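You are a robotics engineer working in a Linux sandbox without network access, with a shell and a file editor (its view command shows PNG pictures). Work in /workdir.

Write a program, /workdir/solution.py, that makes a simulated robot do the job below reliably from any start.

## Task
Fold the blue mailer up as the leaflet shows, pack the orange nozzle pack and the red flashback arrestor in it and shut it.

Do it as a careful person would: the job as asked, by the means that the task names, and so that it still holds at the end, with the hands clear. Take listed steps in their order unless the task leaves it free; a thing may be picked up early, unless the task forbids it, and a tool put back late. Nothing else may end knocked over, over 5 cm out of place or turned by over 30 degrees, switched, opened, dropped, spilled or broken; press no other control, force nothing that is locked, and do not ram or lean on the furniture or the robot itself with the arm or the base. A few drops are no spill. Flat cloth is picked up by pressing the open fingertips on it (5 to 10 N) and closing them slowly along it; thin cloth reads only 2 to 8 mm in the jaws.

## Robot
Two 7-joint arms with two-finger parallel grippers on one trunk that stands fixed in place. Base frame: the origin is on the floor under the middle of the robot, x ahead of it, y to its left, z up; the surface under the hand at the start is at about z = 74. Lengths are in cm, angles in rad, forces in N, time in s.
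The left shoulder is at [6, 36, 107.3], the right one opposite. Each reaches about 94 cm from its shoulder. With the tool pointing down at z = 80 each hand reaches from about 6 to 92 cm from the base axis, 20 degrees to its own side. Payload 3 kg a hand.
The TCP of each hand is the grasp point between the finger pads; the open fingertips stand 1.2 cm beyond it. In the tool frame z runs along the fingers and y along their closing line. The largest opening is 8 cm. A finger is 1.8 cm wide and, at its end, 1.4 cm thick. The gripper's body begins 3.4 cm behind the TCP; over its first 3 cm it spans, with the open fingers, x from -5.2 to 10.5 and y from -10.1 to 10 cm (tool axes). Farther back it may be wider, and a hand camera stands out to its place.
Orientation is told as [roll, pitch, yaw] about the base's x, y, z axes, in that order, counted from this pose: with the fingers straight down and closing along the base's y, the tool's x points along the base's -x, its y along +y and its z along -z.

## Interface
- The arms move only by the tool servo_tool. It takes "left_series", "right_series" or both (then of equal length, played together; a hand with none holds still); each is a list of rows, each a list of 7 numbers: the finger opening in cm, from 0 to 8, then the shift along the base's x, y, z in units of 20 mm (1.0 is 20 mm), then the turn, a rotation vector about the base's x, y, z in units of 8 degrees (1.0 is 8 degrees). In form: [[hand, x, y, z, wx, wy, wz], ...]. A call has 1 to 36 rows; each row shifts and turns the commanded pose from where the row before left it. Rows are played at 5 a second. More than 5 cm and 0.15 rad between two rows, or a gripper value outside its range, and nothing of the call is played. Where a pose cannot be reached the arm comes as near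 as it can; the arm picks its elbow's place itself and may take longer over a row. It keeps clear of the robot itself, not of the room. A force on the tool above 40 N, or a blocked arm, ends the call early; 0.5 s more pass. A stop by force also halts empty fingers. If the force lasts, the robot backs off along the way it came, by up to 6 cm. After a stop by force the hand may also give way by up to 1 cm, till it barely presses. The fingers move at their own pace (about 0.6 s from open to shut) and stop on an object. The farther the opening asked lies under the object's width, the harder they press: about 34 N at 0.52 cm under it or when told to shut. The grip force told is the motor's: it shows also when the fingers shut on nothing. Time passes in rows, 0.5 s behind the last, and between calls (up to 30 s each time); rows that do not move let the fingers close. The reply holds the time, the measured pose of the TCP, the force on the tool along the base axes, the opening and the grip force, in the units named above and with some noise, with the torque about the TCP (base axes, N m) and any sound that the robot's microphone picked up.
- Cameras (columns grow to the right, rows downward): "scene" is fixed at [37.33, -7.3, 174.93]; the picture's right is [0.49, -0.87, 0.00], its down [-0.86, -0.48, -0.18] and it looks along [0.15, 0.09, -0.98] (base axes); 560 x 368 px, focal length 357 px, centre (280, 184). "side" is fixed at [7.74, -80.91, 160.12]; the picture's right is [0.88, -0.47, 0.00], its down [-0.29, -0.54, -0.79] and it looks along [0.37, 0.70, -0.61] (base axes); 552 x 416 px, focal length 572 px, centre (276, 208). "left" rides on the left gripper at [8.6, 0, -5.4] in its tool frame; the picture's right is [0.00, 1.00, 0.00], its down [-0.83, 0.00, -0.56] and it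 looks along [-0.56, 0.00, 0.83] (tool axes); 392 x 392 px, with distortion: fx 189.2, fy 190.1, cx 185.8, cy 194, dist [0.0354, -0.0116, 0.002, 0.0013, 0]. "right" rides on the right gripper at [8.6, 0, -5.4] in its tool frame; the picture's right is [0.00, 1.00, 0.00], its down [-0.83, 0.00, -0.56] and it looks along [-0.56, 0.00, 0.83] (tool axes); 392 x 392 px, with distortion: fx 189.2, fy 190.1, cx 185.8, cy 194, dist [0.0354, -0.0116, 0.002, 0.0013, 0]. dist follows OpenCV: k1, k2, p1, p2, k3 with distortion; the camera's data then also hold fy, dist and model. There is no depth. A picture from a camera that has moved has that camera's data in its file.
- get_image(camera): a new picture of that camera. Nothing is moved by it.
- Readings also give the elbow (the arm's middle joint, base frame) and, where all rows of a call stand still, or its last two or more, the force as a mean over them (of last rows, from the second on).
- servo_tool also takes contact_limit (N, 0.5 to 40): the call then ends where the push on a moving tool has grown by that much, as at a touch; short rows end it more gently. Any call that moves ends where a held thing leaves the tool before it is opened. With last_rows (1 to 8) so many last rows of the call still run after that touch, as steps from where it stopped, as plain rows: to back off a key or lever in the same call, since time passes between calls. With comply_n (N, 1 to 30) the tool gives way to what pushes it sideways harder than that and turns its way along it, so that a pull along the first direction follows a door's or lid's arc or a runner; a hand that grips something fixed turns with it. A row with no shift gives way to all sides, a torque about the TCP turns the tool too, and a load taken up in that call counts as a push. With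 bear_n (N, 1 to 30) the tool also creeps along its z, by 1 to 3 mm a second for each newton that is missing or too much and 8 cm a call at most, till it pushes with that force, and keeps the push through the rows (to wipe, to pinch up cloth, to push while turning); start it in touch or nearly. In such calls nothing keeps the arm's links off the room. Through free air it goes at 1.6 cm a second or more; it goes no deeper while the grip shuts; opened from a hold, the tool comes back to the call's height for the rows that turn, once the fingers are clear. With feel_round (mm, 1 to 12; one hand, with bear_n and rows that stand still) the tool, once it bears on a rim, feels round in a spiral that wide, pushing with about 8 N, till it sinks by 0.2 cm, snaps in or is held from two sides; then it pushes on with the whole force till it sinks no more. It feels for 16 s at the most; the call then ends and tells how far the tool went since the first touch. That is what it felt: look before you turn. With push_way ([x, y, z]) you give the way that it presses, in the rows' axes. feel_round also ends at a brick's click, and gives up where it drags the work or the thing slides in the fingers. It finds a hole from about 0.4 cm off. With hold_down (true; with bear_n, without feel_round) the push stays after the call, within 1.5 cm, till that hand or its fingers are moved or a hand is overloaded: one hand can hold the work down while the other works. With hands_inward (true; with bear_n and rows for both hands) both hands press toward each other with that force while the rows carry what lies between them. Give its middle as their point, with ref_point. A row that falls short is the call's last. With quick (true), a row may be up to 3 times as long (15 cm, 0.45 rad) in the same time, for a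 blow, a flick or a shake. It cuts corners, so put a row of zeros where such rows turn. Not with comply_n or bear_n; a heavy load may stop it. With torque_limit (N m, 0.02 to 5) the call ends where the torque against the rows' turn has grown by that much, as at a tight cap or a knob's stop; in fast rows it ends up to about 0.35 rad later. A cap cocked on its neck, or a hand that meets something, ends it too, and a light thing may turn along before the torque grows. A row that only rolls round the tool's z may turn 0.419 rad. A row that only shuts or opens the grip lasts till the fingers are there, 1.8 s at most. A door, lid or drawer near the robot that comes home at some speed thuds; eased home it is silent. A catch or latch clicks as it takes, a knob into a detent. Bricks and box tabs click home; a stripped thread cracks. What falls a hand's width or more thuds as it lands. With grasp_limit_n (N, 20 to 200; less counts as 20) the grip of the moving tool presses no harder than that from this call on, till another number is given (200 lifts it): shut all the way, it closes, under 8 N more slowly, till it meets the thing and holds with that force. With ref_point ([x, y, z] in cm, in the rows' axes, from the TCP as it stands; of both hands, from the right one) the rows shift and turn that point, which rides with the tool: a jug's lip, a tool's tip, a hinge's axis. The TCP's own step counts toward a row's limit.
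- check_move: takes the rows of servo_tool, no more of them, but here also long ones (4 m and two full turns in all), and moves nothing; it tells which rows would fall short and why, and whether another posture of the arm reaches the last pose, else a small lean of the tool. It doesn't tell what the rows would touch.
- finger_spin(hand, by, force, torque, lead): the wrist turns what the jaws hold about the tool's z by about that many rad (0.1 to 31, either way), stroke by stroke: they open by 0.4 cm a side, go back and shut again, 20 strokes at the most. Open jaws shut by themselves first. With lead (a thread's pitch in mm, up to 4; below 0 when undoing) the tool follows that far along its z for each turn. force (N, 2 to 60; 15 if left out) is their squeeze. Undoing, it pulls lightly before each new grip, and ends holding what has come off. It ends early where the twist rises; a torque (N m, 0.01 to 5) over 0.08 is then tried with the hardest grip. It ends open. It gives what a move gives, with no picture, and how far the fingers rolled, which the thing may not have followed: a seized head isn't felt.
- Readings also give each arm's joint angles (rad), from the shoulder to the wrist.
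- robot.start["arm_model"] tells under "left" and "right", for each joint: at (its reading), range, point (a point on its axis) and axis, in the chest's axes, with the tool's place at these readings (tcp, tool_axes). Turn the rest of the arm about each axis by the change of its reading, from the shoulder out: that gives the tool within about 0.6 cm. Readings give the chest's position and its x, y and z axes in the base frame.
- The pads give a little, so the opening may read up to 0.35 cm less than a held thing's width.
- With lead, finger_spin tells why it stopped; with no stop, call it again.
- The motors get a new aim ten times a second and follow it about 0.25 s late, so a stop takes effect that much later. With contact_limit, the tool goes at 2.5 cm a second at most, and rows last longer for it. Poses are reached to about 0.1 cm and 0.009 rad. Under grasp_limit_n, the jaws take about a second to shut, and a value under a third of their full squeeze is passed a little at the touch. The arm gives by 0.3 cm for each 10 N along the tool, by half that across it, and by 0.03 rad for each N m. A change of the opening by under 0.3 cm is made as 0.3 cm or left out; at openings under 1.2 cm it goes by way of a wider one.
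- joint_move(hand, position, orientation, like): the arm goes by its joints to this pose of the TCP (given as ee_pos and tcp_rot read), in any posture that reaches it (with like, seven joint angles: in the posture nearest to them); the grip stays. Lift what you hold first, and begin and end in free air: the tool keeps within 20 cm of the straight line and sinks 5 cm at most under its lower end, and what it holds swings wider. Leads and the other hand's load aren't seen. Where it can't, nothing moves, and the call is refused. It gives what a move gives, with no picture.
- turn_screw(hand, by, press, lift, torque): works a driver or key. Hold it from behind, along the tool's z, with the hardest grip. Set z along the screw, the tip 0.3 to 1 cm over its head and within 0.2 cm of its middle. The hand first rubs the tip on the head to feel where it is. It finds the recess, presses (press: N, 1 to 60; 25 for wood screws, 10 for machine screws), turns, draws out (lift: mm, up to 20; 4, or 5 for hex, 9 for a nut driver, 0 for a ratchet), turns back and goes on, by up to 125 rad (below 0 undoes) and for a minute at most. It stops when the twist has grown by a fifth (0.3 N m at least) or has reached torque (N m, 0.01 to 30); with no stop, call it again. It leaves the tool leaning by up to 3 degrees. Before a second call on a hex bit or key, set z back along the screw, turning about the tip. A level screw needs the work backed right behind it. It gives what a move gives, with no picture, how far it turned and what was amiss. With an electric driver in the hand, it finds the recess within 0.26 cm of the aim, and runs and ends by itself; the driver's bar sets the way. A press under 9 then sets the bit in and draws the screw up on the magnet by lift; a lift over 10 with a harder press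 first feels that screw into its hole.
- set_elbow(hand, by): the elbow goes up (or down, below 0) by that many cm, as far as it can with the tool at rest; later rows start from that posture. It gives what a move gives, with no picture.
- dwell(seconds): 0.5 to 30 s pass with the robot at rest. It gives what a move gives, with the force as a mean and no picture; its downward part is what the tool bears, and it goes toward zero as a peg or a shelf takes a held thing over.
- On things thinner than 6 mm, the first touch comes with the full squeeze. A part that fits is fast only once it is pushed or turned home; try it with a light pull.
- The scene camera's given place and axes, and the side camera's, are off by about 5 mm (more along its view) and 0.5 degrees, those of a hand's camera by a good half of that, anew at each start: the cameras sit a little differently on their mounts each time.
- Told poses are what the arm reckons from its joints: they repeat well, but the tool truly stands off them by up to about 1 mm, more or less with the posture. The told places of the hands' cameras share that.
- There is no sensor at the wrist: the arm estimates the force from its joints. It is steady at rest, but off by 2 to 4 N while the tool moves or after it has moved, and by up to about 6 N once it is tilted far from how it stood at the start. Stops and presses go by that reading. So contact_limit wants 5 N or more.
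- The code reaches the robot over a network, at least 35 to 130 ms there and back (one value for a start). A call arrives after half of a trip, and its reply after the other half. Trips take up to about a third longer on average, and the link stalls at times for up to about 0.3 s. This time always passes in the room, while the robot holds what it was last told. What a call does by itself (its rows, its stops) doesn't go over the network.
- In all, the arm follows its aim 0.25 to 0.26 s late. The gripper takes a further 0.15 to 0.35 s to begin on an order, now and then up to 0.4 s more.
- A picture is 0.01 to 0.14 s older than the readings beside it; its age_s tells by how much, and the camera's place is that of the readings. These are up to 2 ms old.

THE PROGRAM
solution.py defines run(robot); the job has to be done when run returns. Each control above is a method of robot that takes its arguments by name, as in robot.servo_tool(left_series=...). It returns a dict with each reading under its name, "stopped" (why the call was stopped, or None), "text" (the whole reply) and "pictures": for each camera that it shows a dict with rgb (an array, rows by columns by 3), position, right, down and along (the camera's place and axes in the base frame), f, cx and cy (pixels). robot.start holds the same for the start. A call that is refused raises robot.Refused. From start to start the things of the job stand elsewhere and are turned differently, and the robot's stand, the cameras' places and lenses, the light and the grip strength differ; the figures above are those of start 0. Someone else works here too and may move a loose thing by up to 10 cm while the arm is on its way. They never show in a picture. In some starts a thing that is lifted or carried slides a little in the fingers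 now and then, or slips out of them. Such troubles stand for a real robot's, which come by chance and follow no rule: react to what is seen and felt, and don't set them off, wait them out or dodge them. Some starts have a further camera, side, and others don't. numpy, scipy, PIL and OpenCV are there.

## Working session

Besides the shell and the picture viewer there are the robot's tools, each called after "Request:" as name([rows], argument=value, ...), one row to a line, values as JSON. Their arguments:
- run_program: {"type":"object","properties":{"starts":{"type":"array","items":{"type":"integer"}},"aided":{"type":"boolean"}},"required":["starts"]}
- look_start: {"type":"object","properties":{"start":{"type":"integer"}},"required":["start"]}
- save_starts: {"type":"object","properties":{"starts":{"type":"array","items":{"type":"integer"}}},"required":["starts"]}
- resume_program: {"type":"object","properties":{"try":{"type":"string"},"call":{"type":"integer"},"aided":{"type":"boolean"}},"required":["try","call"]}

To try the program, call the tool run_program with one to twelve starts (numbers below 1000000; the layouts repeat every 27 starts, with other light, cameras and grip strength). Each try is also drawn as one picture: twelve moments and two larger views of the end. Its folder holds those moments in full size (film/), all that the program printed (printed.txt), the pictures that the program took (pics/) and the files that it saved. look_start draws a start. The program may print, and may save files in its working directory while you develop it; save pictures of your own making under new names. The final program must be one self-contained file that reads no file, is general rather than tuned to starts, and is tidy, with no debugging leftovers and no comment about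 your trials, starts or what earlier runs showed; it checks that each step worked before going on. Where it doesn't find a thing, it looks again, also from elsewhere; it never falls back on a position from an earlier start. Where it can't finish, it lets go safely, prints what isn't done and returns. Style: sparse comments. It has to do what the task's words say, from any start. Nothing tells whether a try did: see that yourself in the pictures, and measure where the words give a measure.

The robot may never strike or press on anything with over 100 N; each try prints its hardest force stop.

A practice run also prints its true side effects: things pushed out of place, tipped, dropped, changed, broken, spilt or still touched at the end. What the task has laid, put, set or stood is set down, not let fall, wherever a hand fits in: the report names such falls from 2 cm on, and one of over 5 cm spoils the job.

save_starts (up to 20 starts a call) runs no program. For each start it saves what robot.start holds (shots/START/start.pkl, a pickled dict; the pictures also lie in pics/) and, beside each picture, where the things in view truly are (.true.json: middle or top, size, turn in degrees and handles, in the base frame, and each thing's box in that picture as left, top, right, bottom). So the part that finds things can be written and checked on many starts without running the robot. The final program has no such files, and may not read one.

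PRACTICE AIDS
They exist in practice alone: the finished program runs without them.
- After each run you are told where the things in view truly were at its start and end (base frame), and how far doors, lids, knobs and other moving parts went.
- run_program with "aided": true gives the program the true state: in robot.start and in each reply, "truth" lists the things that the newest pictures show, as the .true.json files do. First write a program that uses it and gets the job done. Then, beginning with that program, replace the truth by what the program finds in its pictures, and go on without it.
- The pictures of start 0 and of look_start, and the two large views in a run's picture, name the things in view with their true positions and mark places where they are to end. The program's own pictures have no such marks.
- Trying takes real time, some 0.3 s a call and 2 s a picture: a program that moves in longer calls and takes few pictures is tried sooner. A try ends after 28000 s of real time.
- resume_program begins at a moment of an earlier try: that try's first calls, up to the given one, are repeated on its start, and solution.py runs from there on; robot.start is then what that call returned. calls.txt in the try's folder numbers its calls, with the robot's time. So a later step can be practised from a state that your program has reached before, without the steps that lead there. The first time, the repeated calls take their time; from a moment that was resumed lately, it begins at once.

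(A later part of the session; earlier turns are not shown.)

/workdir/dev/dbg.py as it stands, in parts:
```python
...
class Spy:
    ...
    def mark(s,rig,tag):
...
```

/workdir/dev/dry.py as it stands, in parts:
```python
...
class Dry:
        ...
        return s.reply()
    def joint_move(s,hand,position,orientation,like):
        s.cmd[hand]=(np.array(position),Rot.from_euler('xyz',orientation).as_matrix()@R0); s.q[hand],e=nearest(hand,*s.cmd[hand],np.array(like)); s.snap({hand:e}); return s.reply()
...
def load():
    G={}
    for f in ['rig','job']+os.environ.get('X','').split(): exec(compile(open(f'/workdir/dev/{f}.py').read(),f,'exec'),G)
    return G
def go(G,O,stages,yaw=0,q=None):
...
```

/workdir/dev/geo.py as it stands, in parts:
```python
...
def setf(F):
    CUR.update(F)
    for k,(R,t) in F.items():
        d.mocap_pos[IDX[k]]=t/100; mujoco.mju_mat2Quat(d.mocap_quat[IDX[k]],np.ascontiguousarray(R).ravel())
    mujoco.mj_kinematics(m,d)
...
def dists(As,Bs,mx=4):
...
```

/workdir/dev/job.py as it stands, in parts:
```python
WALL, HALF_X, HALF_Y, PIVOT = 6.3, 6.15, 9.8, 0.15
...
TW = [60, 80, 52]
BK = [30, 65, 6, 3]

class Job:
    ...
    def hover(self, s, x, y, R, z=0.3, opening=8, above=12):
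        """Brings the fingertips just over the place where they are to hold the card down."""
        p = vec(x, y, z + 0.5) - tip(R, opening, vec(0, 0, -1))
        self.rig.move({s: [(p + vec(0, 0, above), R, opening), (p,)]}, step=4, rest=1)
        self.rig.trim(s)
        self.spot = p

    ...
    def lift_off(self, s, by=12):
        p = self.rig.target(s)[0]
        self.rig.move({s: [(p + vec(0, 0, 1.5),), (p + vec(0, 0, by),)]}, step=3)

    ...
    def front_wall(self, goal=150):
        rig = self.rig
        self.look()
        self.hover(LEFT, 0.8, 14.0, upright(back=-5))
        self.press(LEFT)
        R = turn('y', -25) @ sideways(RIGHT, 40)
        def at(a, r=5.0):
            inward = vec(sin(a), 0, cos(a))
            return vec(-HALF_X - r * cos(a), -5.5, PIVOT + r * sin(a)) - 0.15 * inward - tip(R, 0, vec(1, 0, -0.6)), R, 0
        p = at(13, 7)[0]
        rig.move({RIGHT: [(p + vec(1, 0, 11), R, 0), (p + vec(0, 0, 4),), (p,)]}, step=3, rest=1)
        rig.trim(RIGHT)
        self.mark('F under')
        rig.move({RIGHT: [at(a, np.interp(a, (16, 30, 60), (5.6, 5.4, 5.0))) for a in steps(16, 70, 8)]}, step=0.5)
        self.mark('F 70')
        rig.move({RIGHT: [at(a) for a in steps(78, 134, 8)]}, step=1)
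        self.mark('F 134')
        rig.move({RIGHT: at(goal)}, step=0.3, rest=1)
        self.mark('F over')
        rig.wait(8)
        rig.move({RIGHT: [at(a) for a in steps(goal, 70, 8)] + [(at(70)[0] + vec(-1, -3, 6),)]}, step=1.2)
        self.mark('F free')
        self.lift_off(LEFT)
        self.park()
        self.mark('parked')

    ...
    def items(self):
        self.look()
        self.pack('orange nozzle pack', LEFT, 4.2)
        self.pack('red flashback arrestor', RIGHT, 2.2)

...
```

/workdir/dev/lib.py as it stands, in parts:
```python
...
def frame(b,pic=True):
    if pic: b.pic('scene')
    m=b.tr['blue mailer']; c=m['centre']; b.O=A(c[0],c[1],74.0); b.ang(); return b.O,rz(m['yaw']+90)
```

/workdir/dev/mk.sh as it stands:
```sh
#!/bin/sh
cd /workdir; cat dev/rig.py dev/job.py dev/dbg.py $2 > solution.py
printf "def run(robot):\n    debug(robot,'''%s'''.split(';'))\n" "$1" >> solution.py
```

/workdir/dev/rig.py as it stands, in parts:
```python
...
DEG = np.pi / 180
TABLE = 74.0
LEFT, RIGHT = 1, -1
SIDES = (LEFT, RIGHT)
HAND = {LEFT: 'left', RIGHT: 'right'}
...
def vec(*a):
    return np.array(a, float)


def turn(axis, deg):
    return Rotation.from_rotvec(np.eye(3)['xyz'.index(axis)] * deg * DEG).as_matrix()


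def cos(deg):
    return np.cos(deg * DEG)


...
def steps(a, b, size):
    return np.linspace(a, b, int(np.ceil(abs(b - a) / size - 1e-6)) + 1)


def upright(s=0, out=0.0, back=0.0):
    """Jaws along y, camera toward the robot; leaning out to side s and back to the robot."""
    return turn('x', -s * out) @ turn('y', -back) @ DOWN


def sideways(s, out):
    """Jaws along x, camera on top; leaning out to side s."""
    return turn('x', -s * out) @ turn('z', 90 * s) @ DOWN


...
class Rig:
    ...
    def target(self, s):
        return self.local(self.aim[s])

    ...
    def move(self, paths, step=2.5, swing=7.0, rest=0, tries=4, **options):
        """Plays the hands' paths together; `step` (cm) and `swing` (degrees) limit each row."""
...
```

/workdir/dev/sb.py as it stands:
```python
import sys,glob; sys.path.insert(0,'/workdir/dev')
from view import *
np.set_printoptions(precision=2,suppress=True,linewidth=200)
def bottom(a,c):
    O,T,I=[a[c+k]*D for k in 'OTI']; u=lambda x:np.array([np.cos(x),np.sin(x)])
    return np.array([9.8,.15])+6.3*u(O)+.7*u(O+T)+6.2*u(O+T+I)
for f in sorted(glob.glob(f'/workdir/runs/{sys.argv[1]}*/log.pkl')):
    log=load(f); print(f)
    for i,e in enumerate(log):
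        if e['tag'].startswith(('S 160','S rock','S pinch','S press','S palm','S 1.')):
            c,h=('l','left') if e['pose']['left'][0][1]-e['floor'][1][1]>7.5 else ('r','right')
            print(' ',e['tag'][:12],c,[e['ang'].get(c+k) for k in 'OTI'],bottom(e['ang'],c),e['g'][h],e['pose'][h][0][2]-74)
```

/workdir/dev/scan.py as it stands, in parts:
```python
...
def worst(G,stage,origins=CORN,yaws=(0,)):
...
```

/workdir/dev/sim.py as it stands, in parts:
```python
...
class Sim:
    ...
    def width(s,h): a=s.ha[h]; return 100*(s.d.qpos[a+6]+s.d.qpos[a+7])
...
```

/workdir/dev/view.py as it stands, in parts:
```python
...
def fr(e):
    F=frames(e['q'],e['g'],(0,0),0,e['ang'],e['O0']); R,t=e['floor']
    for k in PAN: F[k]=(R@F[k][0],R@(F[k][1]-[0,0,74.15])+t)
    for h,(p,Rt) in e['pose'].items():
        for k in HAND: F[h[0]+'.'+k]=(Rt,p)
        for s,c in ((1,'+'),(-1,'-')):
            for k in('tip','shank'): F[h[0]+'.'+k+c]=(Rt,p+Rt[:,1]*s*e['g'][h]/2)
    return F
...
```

```bash
cd /workdir; cat > dev/x1.py <<'E'
def finish(self,s):
    rig=self.rig
    p,R=rig.target(s)
    rig.move({s:(None,None,1.5)},rest=4)
    self.mark('S 1.5 %.2f'%rig.width(s))
    rig.move({s:(vec(p[0],p[1],2.95),)},step=0.3,rest=2)
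    self.mark('S palm %.2f %s'%(rig.width(s),rig.reading[HAND[s]+'_wrist_force']))
    rig.move({s:(None,None,0)},rest=6,grasp_limit_n=20)
    self.mark('S palm %.2f %s'%(rig.width(s),rig.reading[HAND[s]+'_wrist_force']))
    rig.move({s:(None,None,1.5)},rest=4,grasp_limit_n=200)
    self.mark('S palm %.2f %s'%(rig.width(s),rig.reading[HAND[s]+'_wrist_force']))
    rig.move({s:(None,None,3)},rest=4)
    self.lift_off(s)
    self.mark('parked')
Job.finish=finish
E
sh dev/mk.sh 'finish(-1)' dev/x1.py
```

```text
(no output)
```

Request:
resume_program(try="052_start33", call=148, aided=true)

```text
start 33: the program ran to its end; ended at 364 s after 9 calls; force stops 0; side effects: mailer front is still touched; picture: runs/054_start33/film.png
truly, at the start (base frame, cm): blue mailer middle [57.5, 3.0, 74.1], turned -90.0 degrees; orange nozzle pack middle [66.1, 37.2, 74.9], turned -114.0 degrees; blue mailer inside top [57.9, 3.0, 74.3], turned -90.0 degrees; red flashback arrestor middle [68.0, -31.0, 75.0], turned 50.0 degrees; blue mailer right inner wall middle [57.5, -16.9, 74.1], turned to 0.0 degrees (shut 90.0, open 0.0); blue mailer right wall top middle [57.5, -13.5, 74.1], turned to 0.0 degrees (shut 90.0, open 0.0); blue mailer right outer wall middle [57.5, -10.0, 74.1], turned to 0.0 degrees (shut 90.0, open 0.0); blue mailer right front ear middle [48.3, -9.2, 74.1], turned to -0.0 degrees (shut 90.0, open 0.0); blue mailer left inner wall middle [57.5, 22.9, 74.1], turned to 0.0 degrees (shut 90.0, open 0.0); blue mailer left wall top middle [57.5, 19.5, 74.1], turned to 0.0 degrees (shut 90.0, open 0.0); blue mailer left front ear middle [48.3, 15.3, 74.1], turned to -0.0 degrees (shut 90.0, open 0.0); blue mailer left outer wall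 middle [57.5, 16.0, 74.1], turned to 0.0 degrees (shut 90.0, open 0.0); blue mailer right back ear middle [66.7, -9.2, 74.1], turned to 0.0 degrees (shut 90.0, open 0.0); blue mailer front wall middle [48.2, 3.0, 74.1], turned to 0.0 degrees (shut 90.0, open 0.0); blue mailer left back ear middle [66.7, 15.3, 74.1], turned to 0.0 degrees (shut 90.0, open 0.0); blue mailer back wall middle [66.8, 3.0, 74.1], turned to -0.0 degrees (shut 90.0, open 0.0)
truly, at the end (base frame, cm): blue mailer middle [58.8, 3.0, 74.2], turned -87.0 degrees; orange nozzle pack middle [66.1, 37.2, 74.9], turned -114.0 degrees; blue mailer inside top [59.2, 3.0, 74.3], turned -87.0 degrees; red flashback arrestor middle [68.0, -31.0, 75.0], turned 50.0 degrees; blue mailer left front ear middle [54.9, 12.3, 77.2], turned to 89.5 degrees (shut 90.0, open 0.0); blue mailer front wall middle [52.7, 2.6, 77.3], turned to 90.0 degrees (shut 90.0, open 0.0); blue mailer left wall top middle [58.3, 12.5, 80.5], turned to 86.5 degrees (shut 90.0, open 0.0); blue mailer left inner wall middle [58.3, 12.1, 77.4], turned to 92.8 degrees (shut 90.0, open 0.0); blue mailer right wall top middle [59.3, -6.5, 80.5], turned to 79.4 degrees (shut 90.0, open 0.0); blue mailer left outer wall middle [58.3, 12.8, 77.3], turned to 89.6 degrees (shut 90.0, open 0.0); blue mailer right lid wing middle [69.5, -7.5, 85.3], turned to -0.0 degrees (shut 90.0, open 0.0); blue mailer left back ear middle [61.8, 12.7, 77.3], turned to 89.5 degrees (shut 90.0, open 0.0); blue mailer right inner wall middle [59.3, -6.1, 77.5], turned to 99.8 degrees (shut 90.0, open 0.0); blue mailer right outer wall middle [59.4, -6.9, 77.3], turned to 89.6 degrees (shut 90.0, open 0.0); blue mailer right back ear middle [62.8, -6.3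, 77.3], turned to 89.5 degrees (shut 90.0, open 0.0); blue mailer right front ear middle [55.9, -6.7, 77.2], turned to 89.6 degrees (shut 90.0, open 0.0)
truly, parts that move: blue mailer right inner wall turns from 90 (shut) to 0 (open) degrees: 0 at the start, 0 to 111 on the way, 99.8 at the end; blue mailer right wall top turns from 90 (shut) to 0 (open) degrees: 0 at the start, 0 to 79.4 on the way, 79.4 at the end; blue mailer right outer wall turns from 90 (shut) to 0 (open) degrees: 0 at the start, 0 to 90.3 on the way, 89.6 at the end; blue mailer right front ear turns from 90 (shut) to 0 (open) degrees: -0 at the start, -0 to 89.8 on the way, 89.6 at the end; blue mailer left inner wall turns from 90 (shut) to 0 (open) degrees: 0 at the start, 0 to 92.8 on the way, 92.8 at the end; blue mailer left wall top turns from 90 (shut) to 0 (open) degrees: 0 at the start, 0 to 86.5 on the way, 86.5 at the end; blue mailer left front ear turns from 90 (shut) to 0 (open) degrees: -0 at the start, -0 to 89.7 on the way, 89.5 at the end; blue mailer left outer wall turns from 90 (shut) to 0 (open) degrees: 0 at the start, 0 to 89.6 on the way, 89.6 at the end
finish(-1) F=90 B=88 lFe=90 lBe=90 lO=90 lT=86 lI=93 rFe=90 rBe=90 rO=90 rT=79 rI=100 rW=-0
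```

```bash
cd /workdir; cat runs/054_start33/marks.txt; python3 dev/sb.py 054
```

```text
[1] S 1.5 1.50 F=90 B=88 lFe=90 lBe=90 lO=90 lT=86 lI=93 rFe=90 rO=90 rT=70 rI=109 @58.8,3.0,0.0 y3
[2] S palm 1.50 [-6.4, -3.9, 19.0] re0.06,0.09,0.45  @58.8,3.0,-0.1 y3
[3] S palm 0.92 [-2.4, 0.8, 15.8] re0.10,0.17,0.39 rT=79 rI=102
[4] S palm 1.52 [0.0, 1.0, -0.5] rI=100 @58.8,3.0,0.0 y3
[6] parked re-0.04,-0.06,-0.43 F=90 B=88 lFe=90 lBe=90 lO=90 lT=86 lI=93 rFe=90 rO=90 rT=79 rI=100
== done finish(-1) calls 6
/workdir/runs/054_start33/log.pkl
  S 1.5 1.50 r [89.5, 69.4, 111.0] [9.19 0.5 ] 0.9 4.430000000000007
  S 1.5 1.50 r [89.9, 69.5, 109.2] [9.  0.5] 1.5 4.400000000000006
  S palm 1.50  r [90.3, 69.3, 109.3] [8.99 0.5 ] 1.5 3.4000000000000057
  S palm 0.92  r [89.7, 78.7, 101.6] [9.15 0.39] 0.92 3.3400000000000034
  S palm 1.52  r [89.6, 79.4, 99.8] [9.03 0.38] 1.52 3.3499999999999943
```

```bash
cd /workdir; python3 - <<'E'
import re
s=open('dev/job.py').read()
s=s.replace("self.hover(LEFT, 0.8, 14.0, upright(back=-5))","self.hover(LEFT, 0.8, FW[0], upright(back=-5))").replace("R = turn('y', -25) @ sideways(RIGHT, 40)","R = turn('y', -25) @ sideways(RIGHT, FW[2])").replace("vec(-HALF_X - r * cos(a), -5.5, PIVOT","vec(-HALF_X - r * cos(a), FW[1], PIVOT").replace("BK = [30","FW = [14, -5.5, 40]\nBK = [30")
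open('dev/job.py','w').write(s)
E
cat > /tmp/a.py <<'E'
import sys; sys.path.insert(0,'/workdir/dev')
from view import *
import dry,scan
G=dry.load()
for fw in ([14,-5.5,40],[11,-5.5,40],[11,-5.5,48],[11,-4.5,48],[11,-5.5,55],[10,-5.5,48]):
    G['FW'][:]=fw; out=[]
    for O in scan.CORN:
        r=dry.go(G,O,'park;front_wall'); m=(9,); t=(9,)
        for e in r.log[::2]:
            e['ang']={'B':90,'Lid':-33,'lBe':-41,'rBe':-41}
            setf(fr(e)); m=min([m]+dists(L,Rr,6)[:1]); t=min([t]+dists([k for k in Rr if 'tip' not in k],['table'],3)[:1])
        out.append((m,t))
    print(fw,min(o[0] for o in out),min(o[1] for o in out),scan.fmt(scan.worst(G,'front_wall')))
E
python3 /tmp/a.py
```

```text
[14, -5.5, 40] (3.46, 'l.l5w', 'r.cam') (1.17, 'r.body', 'table') l 0.45 j4 (47.5, 13) parked | r 0.00 j5 (47.5, 13) F under
[11, -5.5, 40] (1.75, 'l.l5w', 'r.cam') (1.17, 'r.body', 'table') l 0.47 j4 (47.5, 13) parked | r 0.00 j5 (47.5, 13) F under
[11, -5.5, 48] (2.81, 'l.l5w', 'r.cam') (0.71, 'r.body', 'table') l 0.47 j4 (47.5, 13) parked | r 0.00 j5 (47.5, 13) F under
[11, -4.5, 48] (2.11, 'l.l5w', 'r.cam') (0.71, 'r.body', 'table') l 0.47 j4 (47.5, 13) parked | r 0.00 j5 (47.5, 13) F under
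[11, -5.5, 55] (4.28, 'l.l5w', 'r.cam') (0.02, 'r.blk', 'table') l 0.47 j4 (47.5, 13) parked | r 0.09 j5 (47.5, 13) F under
[10, -5.5, 48] (2.16, 'l.l5w', 'r.cam') (0.71, 'r.body', 'table') l 0.48 j4 (47.5, 13) parked | r 0.00 j5 (47.5, 13) F under
```

```bash
cd /workdir; sed -i 's/^FW = .*/FW = [11, -5.5, 44]/' dev/job.py; cat > dev/lv.py <<'E'
import sys,pickle,glob,cv2,numpy as np
L=pickle.load(open(sorted(glob.glob(f'/workdir/runs/{sys.argv[1]}*/looks.pkl'))[-1],'rb'))
if len(sys.argv)<3: print([(i,l['tag'],list(l['pics'])) for i,l in enumerate(L)]); sys.exit()
ims=[]
for i in map(int,sys.argv[2].split(',')):
    for c in sys.argv[3].split(','):
        if c not in L[i]['pics']: continue
        im=L[i]['pics'][c]['rgb'][...,::-1].copy()
        if c=='scene': im=cv2.resize(im[60:256,150:346],(392,392),interpolation=cv2.INTER_CUBIC)
        cv2.putText(im,f"{i} {L[i]['tag']} {c}",(4,14),0,.5,(0,255,255),1); ims.append(im)
n=int(sys.argv[4])
while len(ims)%n: ims.append(ims[0]*0)
cv2.imwrite('/workdir/viz/a.png',np.vstack([np.hstack(ims[i:i+n]) for i in range(0,len(ims),n)]))
E
python3 dev/lv.py 052_start33; python3 dev/lv.py 052_start33 0,1,3,4,6,7 left,right 4
```

```text
[(0, 'cal0', ['left', 'right', 'scene']), (1, 'cal1', ['left', 'right', 'scene']), (2, 'back_wall', ['left', 'right', 'scene']), (3, 'primed', ['left', 'right', 'scene']), (4, 'front_wall', ['left', 'right', 'scene']), (5, 'ears(1)', ['left', 'right', 'scene']), (6, 'ears(-1)', ['left', 'right', 'scene']), (7, 'side(1)', ['left', 'right', 'scene']), (8, 'side(-1)', ['left', 'right', 'scene']), (9, 'items', ['left', 'right', 'scene']), (10, 'orange nozzle pack', ['left']), (11, 'orange nozzle pack', ['left']), (12, 'red flashback arrestor', ['right']), (13, 'red flashback arrestor', ['right']), (14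, 'flaps', ['left', 'right', 'scene']), (15, 'lower_lid', ['left', 'right', 'scene']), (16, 'shut', ['left', 'right', 'scene']), (17, 'end', ['left', 'right', 'scene'])]
```

View /workdir/viz/a.png

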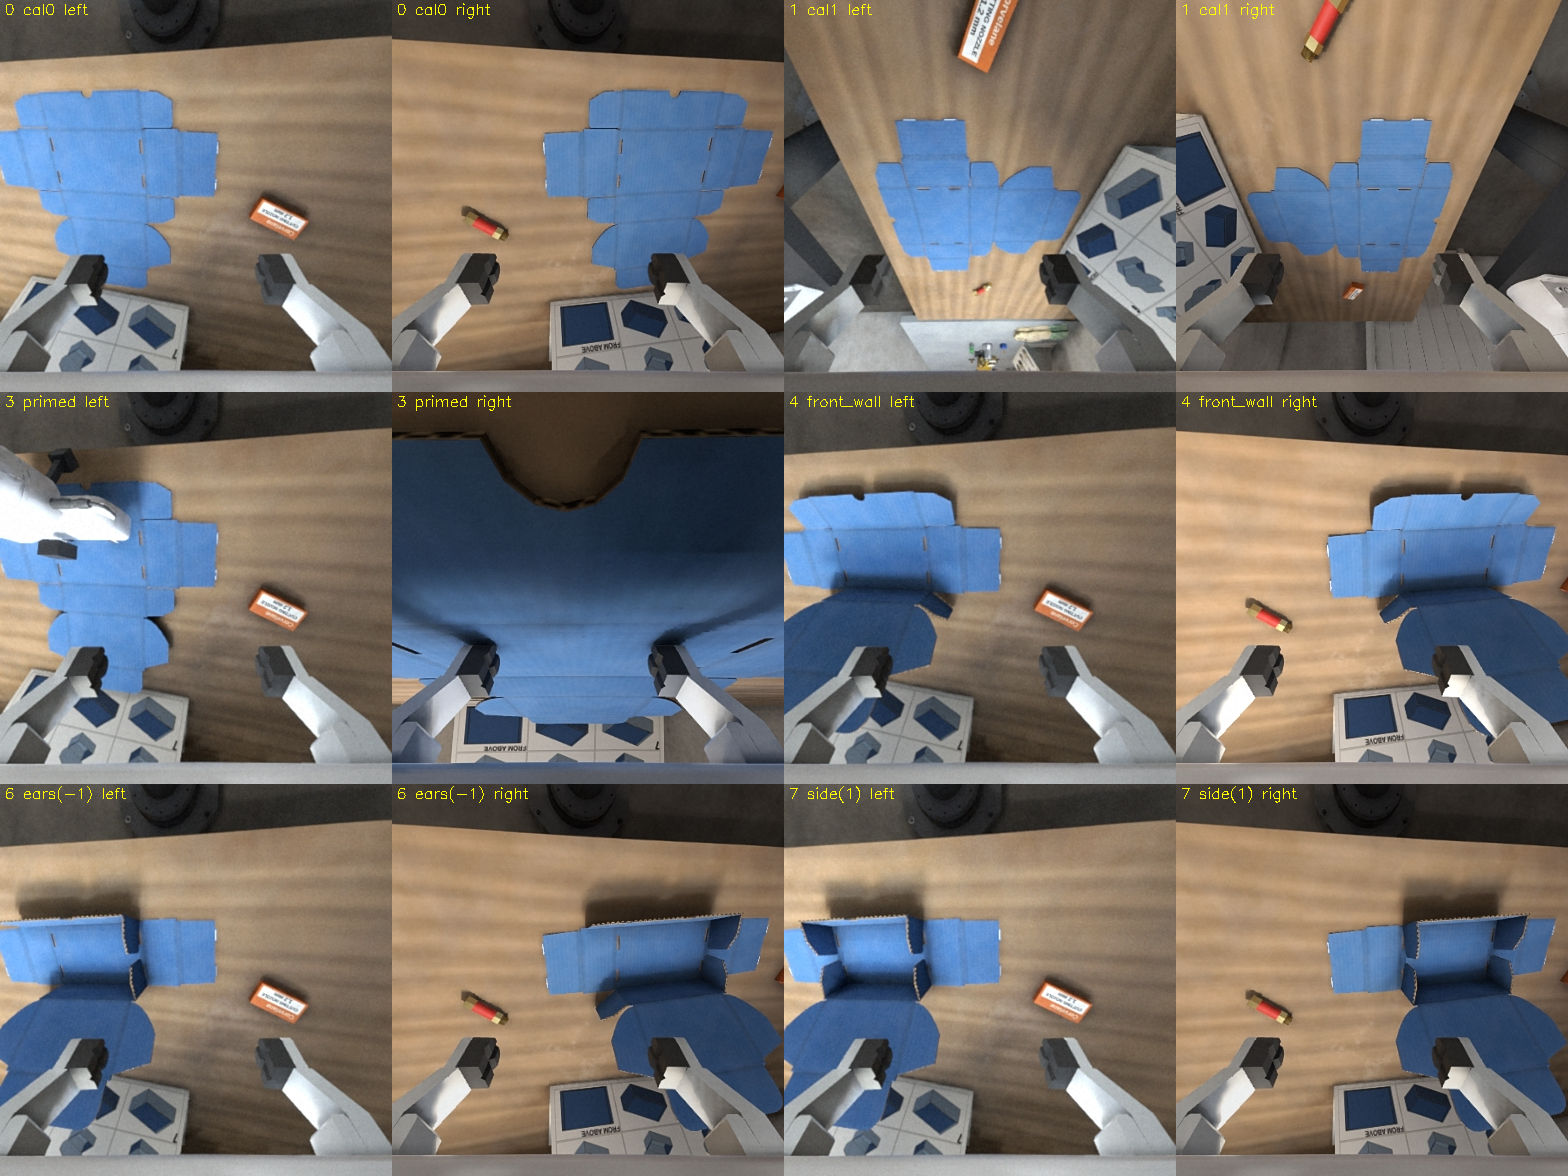

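```bash
cd /workdir; python3 dev/lv.py 052_start33 8,15,16,17 left,right,scene 3
```

```text
(no output)
```

View /workdir/viz/a.png

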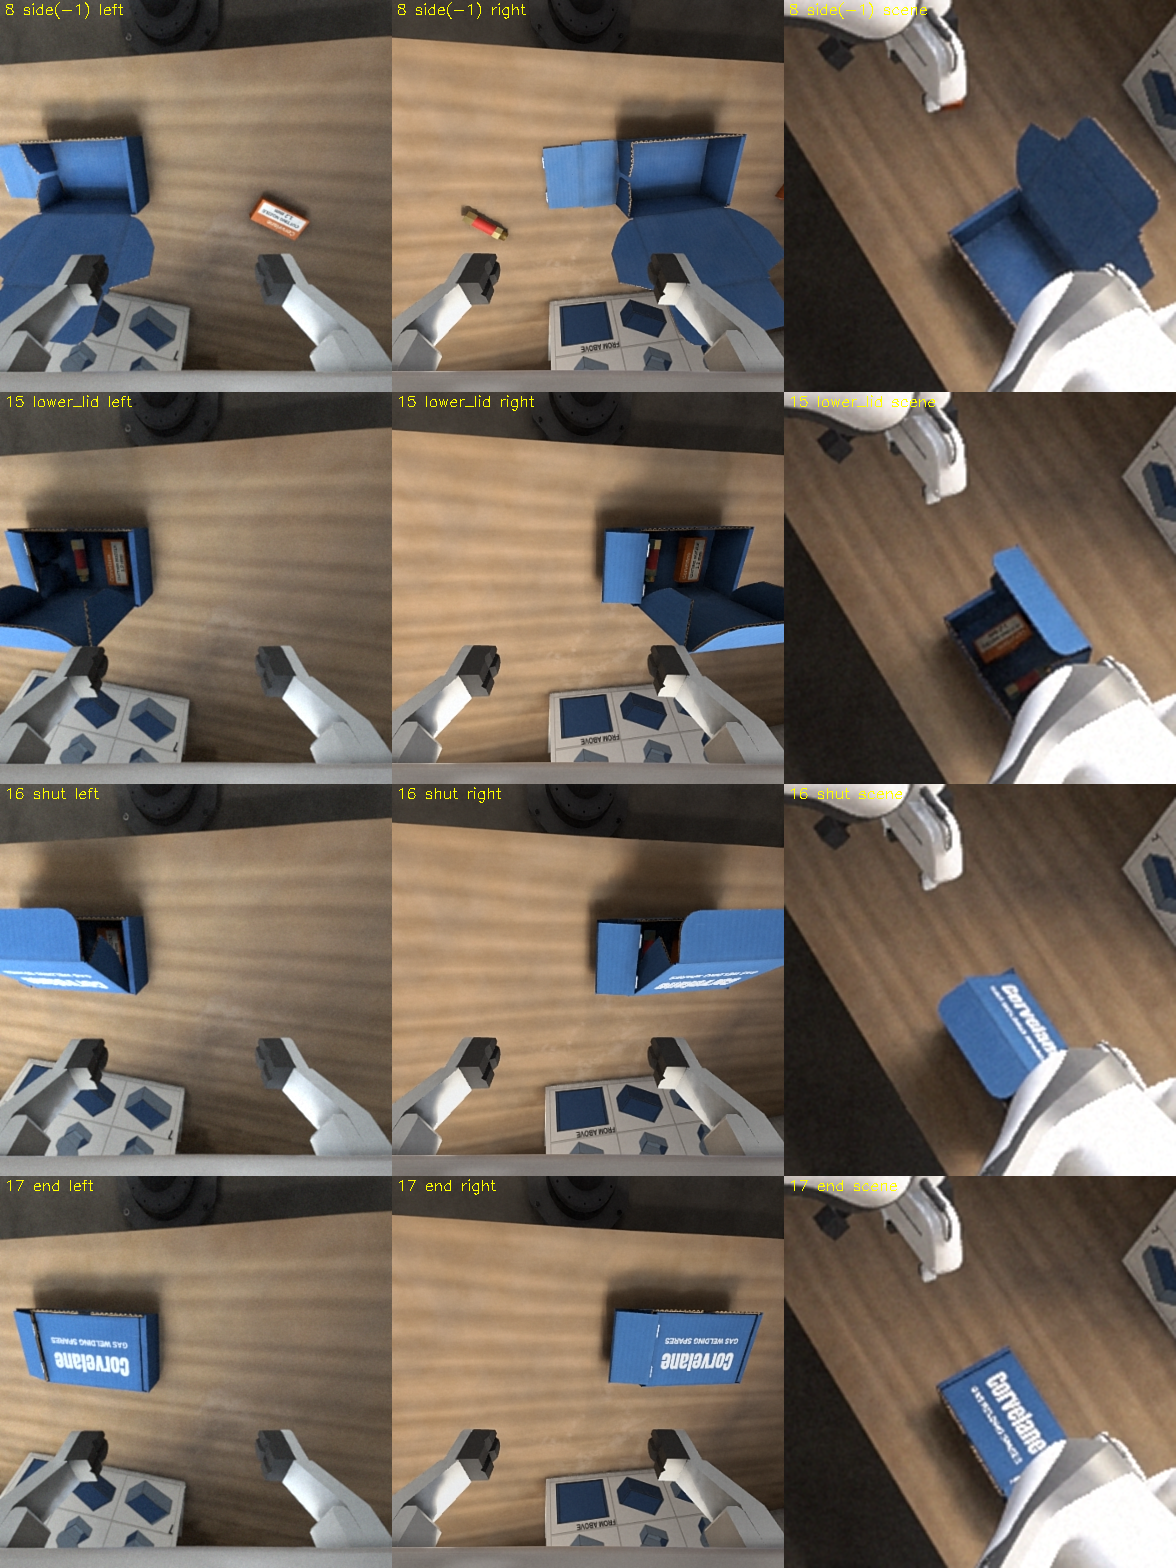

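```bash
cd /workdir; cat > dev/see.py <<'E'


WALL, HALF_X, HALF_Y, PIVOT = 6.3, 6.15, 9.8, 0.15
LID, LID_Y = 11.9, 8.7
LID_HINGE = vec(HALF_X, 0, PIVOT + WALL)


class Panel:
    """A convex piece of the flat blank; x points to the lid, y to the left, and folds count upward."""

    def __init__(self, parent, hinge, axis, outline):
        self.parent, self.hinge, self.axis = parent, vec(*hinge, 0), vec(*axis, 0)
        self.corners = np.array([(x, y, 0.0) for x, y in outline])
        self.edges = np.roll(self.corners, -1, 0) - self.corners
        normals = np.cross(self.edges, [0, 0, 1]) / np.linalg.norm(self.edges, axis=1)[:, None]
        self.normals = normals * np.sign(normals[0] @ (self.corners[0] - self.corners.mean(0)))
        self.reach = (self.normals * self.corners).sum(1)

    def covers(self, points):
        return (points @ self.normals.T <= self.reach).all(1)


def blank():
    def band(*half):
        return list(half) + [(x, -y) for x, y in half[::-1]]

    panels = {'floor': Panel(None, (0, 0), (0, 0), band((-HALF_X, HALF_Y), (HALF_X, HALF_Y))),
              'front': Panel('floor', (-HALF_X, 0), (0, 1), band((-12.45, 9.5), (-HALF_X, 9.5))),
              'back': Panel('floor', (HALF_X, 0), (0, -1), band((HALF_X, 9.5), (12.45, 9.5))),
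              'lid': Panel('back', (12.45, 0), (0, -1), band((12.45, LID_Y), (24.35, LID_Y))),
              'tuck': Panel('lid', (24.35, 0), (0, -1), band((24.35, 8.4), (28.5, 8.2), (30.05, 6.9)))}
    ear = [(6.45, 9.5), (6.45, 14.7), (6.9, 15.25), (10.7, 15.25), (12.15, 12.6), (12.25, 9.5)]
    for s in SIDES:
        for name, parent, outline in (
                ('front ear', 'front', [(-x, y) for x, y in ear]),
                ('back ear', 'back', ear),
                ('outer', 'floor', [(-HALF_X, HALF_Y), (-HALF_X, 16.1), (HALF_X, 16.1), (HALF_X, HALF_Y)]),
                ('top', ('outer', s), [(-5.8, 16.1), (-5.8, 16.8), (5.8, 16.8), (5.8, 16.1)]),
                ('inner', ('top', s), [(-5.8, 16.8), (-5.65, 23), (5.65, 23), (5.8, 16.8)]),
                ('wing', 'lid', [(12.6, LID_Y), (13.1, 10.2), (14.8, 12.2), (17.4, 14.1), (21.9, 14.2), (23.7, LID_Y)])):
            panels[name, s] = Panel(parent, (0, s * outline[0][1]), (s, 0), [(x, s * y) for x, y in outline])
    return panels


PANELS = blank()


def rim_points():
    """Points along the panels' outlines: panel number, place, outward direction, and whether the edge is a cut one."""
    rows = []
    for i, panel in enumerate(PANELS.values()):
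        for corner, edge, out in zip(panel.corners, panel.edges, panel.normals):
            length = np.linalg.norm(edge)
            for along in steps(0.45, length - 0.45, 0.6) if length > 1.2 else ():
                p = corner + edge * along / length
                cut = not any(other.covers((p + 0.1 * out)[None])[0] for other in PANELS.values())
                rows.append((i, p, out, cut))
    return [np.array(column) for column in zip(*rows)]


RIM_PANEL, RIM, RIM_OUT, RIM_CUT = rim_points()


def frames(state):
    """Rotation and shift of each panel into the base frame. The lid's angle is its angle to the table."""
    out = {'floor': (turn('z', state['yaw']), vec(state['x'], state['y'], TABLE + PIVOT))}
    angles = [state[k] - (state['back'] if k == 'lid' else 0) for k in PANELS if k != 'floor']
    folds = Rotation.from_rotvec([p.axis * a * DEG for p, a in zip(list(PANELS.values())[1:], angles)]).as_matrix()
    for (name, panel), Q in zip(list(PANELS.items())[1:], folds):
        R, t = out[panel.parent]
        out[name] = R @ Q, t + R @ (panel.hinge - Q @ panel.hinge)
    return tuple(np.array(column) for column in zip(*out.values()))


def depth(placed, eye, points):
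    """Distance from the eye to the nearest panel along the rays through the points."""
    rays = (points - eye) / np.linalg.norm(points - eye, axis=1)[:, None]
    nearest = np.full(len(rays), np.inf)
    for panel, R, t in zip(PANELS.values(), *placed):
        start, way = (eye - t) @ R, rays @ R
        far = -start[2] / (way[:, 2] + 1e-12)
        hit = (far > 0) & (far < nearest) & panel.covers(start + far[:, None] * way)
        nearest[hit] = far[hit]
    return nearest


class View:
    """A hand camera's picture; `mount` corrects the camera's told place (cm) and turn (degrees) in its own axes."""

    FINGER = [(0, 300), (62, 244), (112, 244), (112, 300), (60, 364), (0, 364)]

    def __init__(self, side, picture, mount):
        self.side, self.told = side, picture
        self.K = np.array([[picture['f'], 0, picture['cx']], [0, picture.get('fy', picture['f']), picture['cy']], [0, 0, 1]])
        self.dist = np.array(picture.get('dist', np.zeros(5)), float)
        self.remount(mount)
        self.rgb = cv2.GaussianBlur(np.asarray(picture['rgb'], np.float32), (0, 0), 0.6)
        r, g, b = np.moveaxis(self.rgb, 2, 0)
        self.blue = (b - r) / (b + r + 12)
        self.tone = b - 0.6 * r
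        self.free = np.zeros(r.shape, np.uint8)
        self.free[3:364, 3:-3] = 1
        finger = np.array(self.FINGER) + (picture['cx'] - 186, picture['cy'] - 194)
        for outline in (finger, finger * (-1, 1) + (2 * picture['cx'], 0)):
            cv2.fillPoly(self.free, [np.int32(outline)], 0)

    def remount(self, mount):
        axes = np.array([self.told[k] for k in ('right', 'down', 'along')], float).T
        self.eye = np.array(self.told['position']) + axes @ mount[:3]
        self.axes = axes @ Rotation.from_rotvec(mount[3:] * DEG).as_matrix()

    def project(self, points):
        p = (points - self.eye) @ self.axes
        x, y = np.moveaxis(np.clip(p[..., :2] / np.maximum(p[..., 2:], 0.1), -5, 5), -1, 0)
        k1, k2, p1, p2, k3 = self.dist
        r2 = np.minimum(x * x + y * y, 2.5)
        grow = 1 + r2 * (k1 + r2 * (k2 + r2 * k3))
        x, y = x * grow + 2 * p1 * x * y + p2 * (r2 + 2 * x * x), y * grow + p1 * (r2 + 2 * y * y) + 2 * p2 * x * y
        return np.stack([x, y], -1) * np.diag(self.K)[:2] + self.K[:2, 2]

    @staticmethod
    def sample(image, pixels):
        return map_coordinates(image, [pixels[..., 1], pixels[..., 0]], order=1, output=float)

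    def silhouette(self, placed):
        mask = np.zeros(self.free.shape, np.uint8)
        for panel, R, t in zip(PANELS.values(), *placed):
            cv2.fillConvexPoly(mask, np.int32(self.project(panel.corners @ R.T + t) * 4), 1, shift=2)
        return mask

    def edges(self, placed, among=True):
        """The rim points where blue should be seen to end: their numbers, places in their panels and outward ways in the picture."""
        i = np.flatnonzero(np.ones(len(RIM), bool) & among)
        R, t = placed[0][RIM_PANEL[i]], placed[1][RIM_PANEL[i]]
        p, out, normal = np.einsum('nij,nj->ni', R, RIM[i]) + t, np.einsum('nij,nj->ni', R, RIM_OUT[i]), R[:, :, 2]
        far = np.linalg.norm(p - self.eye, axis=1)
        ray = (p - self.eye) / far[:, None]
        facing, grazing = (normal * ray).sum(1, keepdims=True), (out * ray).sum(1, keepdims=True)
        across = np.sign(facing) * (facing * out - grazing * normal) / np.hypot(facing, grazing)
        shift = np.where(RIM_CUT[i, None], -PIVOT * np.sign(facing) * normal, PIVOT * across)
        inside, outside = (depth(placed, self.eye, p + shift + way * across) for way in (-0.35, 0.35))
        bare_cut = RIM_CUT[i] & (grazing[:, 0] < -0.5) & (outside > far + 0.5)
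        pixel = self.project(p + shift)
        seen = (np.abs(inside - far) < 2) & (np.isinf(outside) | bare_cut) & (self.sample(self.free, pixel) > 0.99)
        along = self.project(p + shift + 0.1 * np.cross(normal, out)) - pixel
        way = along[:, ::-1] * (1, -1) / (np.linalg.norm(along, axis=1, keepdims=True) + 1e-9)
        way *= np.sign((way * (self.project(p + shift + 0.1 * across) - pixel)).sum(1, keepdims=True))
        return i[seen], (RIM[i] + np.einsum('nji,nj->ni', R, shift))[seen], pixel[seen], way[seen]

    def ends_of_blue(self, pixel, way, span):
        """How far along each way, within `span` pixels, blue ends, and how clearly (0 to 1)."""
        at = np.arange(-span - 2, span + 2.1, 0.25)
        line = pixel[:, None] + way[:, None] * at[:, None]
        tone, blue = self.sample(self.tone, line), self.sample(self.blue, line)
        drop = tone[:, 4:-12] - tone[:, 12:-4]
        clear = np.clip(drop / (np.abs(tone[:, :-16]) + 10) * 2, 0, 1) * np.clip((blue[:, :-16] - 0.12) * 10, 0, 1)
        clear *= np.clip((blue[:, :-16] - blue[:, 12:-4]) * 8, 0, 1) * (self.sample(self.free, line[:, 16:]) > 0.99)
        peak = np.zeros(drop.shape, bool)
        peak[:, 1:-1] = (drop[:, 1:-1] >= drop[:, :-2]) & (drop[:, 1:-1] > drop[:, 2:])
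        merit = peak * clear * (1 - 0.5 * np.abs(at[8:-8]) / span)
        n, j = np.arange(len(pixel)), np.clip(merit.argmax(1), 1, drop.shape[1] - 2)
        a, b, c = drop[n, j - 1], drop[n, j], drop[n, j + 1]
        return at[8 + j] + 0.125 * np.clip((c - a) / (2 * b - a - c + 1e-6), -1, 1), (peak * clear)[n, j]


def match(views, state):
    """How well the silhouette of the mailer in this state agrees with the blue in the pictures."""
    placed = frames(state)
    return sum(cv2.mean(view.evidence, view.silhouette(placed))[0] * 0 for view in views)
E
cat > /tmp/a.py <<'E'
import pickle,numpy as np,cv2,glob
for s in (0,3,7,12,20,29,33,39,46):
    st=pickle.load(open(f'/workdir/shots/{s}/start.pkl','rb'))
    for c in ('left','right'):
        p=st['pictures'][c]; print(s,c,p['rgb'].shape,[round(p[k],1) for k in('f','fy','cx','cy')],p['dist'],end=' | ')
    print()
ims=[]
for c in ('left','right'):
    acc=[]
    for s in range(36):
        p=pickle.load(open(f'/workdir/shots/{s}/start.pkl','rb'))['pictures'][c]
        Mx=np.array([[189.2/p['f'],0,186-p['cx']*189.2/p['f']],[0,190/p['fy'],194-p['cy']*190/p['fy']]])
        acc.append(cv2.warpAffine(p['rgb'],Mx,(392,392)))
    im=np.mean(acc,0).astype(np.uint8)[...,::-1].copy()
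    f=np.array([(0, 300), (62, 244), (112, 244), (112, 300), (60, 364), (0, 364)])
    im=cv2.resize(im,None,fx=2,fy=2)
    for o in (f,f*(-1,1)+(372,0)): cv2.polylines(im,[np.int32(o*2)],True,(0,0,255))
    ims.append(im[400:])
cv2.imwrite('/workdir/viz/a.png',np.hstack(ims))
E
python3 /tmp/a.py
```

```text
0 left (392, 392, 3) [189.2, 190.1, 185.8, 194.0] [ 0.0354 -0.0116  0.002   0.0013  0.    ] | 0 right (392, 392, 3) [189.2, 190.1, 185.8, 194.0] [ 0.0354 -0.0116  0.002   0.0013  0.    ] | 
3 left (392, 392, 3) [189.2, 190.1, 185.8, 194.0] [ 0.0354 -0.0116  0.002   0.0013  0.    ] | 3 right (392, 392, 3) [189.2, 190.1, 185.8, 194.0] [ 0.0354 -0.0116  0.002   0.0013  0.    ] | 
7 left (392, 392, 3) [189.2, 190.1, 185.8, 194.0] [ 0.0354 -0.0116  0.002   0.0013  0.    ] | 7 right (392, 392, 3) [189.2, 190.1, 185.8, 194.0] [ 0.0354 -0.0116  0.002   0.0013  0.    ] | 
12 left (392, 392, 3) [189.2, 190.1, 185.8, 194.0] [ 0.0354 -0.0116  0.002   0.0013  0.    ] | 12 right (392, 392, 3) [189.2, 190.1, 185.8, 194.0] [ 0.0354 -0.0116  0.002   0.0013  0.    ] | 
20 left (392, 392, 3) [189.2, 190.1, 185.8, 194.0] [ 0.0354 -0.0116  0.002   0.0013  0.    ] | 20 right (392, 392, 3) [189.2, 190.1, 185.8, 194.0] [ 0.0354 -0.0116  0.002   0.0013  0.    ] | 
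29 left (392, 392, 3) [189.2, 190.1, 185.8, 194.0] [ 0.0354 -0.0116  0.002   0.0013  0.    ] | 29 right (392, 392, 3) [189.2, 190.1, 185.8, 194.0] [ 0.0354 -0.0116  0.002   0.0013  0.    ] | 
33 left (392, 392, 3) [189.2, 190.1, 185.8, 194.0] [ 0.0354 -0.0116  0.002   0.0013  0.    ] | 33 right (392, 392, 3) [189.2, 190.1, 185.8, 194.0] [ 0.0354 -0.0116  0.002   0.0013  0.    ] | 
39 left (392, 392, 3) [189.2, 190.1, 185.8, 194.0] [ 0.0354 -0.0116  0.002   0.0013  0.    ] | 39 right (392, 392, 3) [189.2, 190.1, 185.8, 194.0] [ 0.0354 -0.0116  0.002   0.0013  0.    ] | 
46 left (392, 392, 3) [189.2, 190.1, 185.8, 194.0] [ 0.0354 -0.0116  0.002   0.0013  0.    ] | 46 right (392, 392, 3) [189.2, 190.1, 185.8, 194.0] [ 0.0354 -0.0116  0.002   0.0013  0.    ] | 
```

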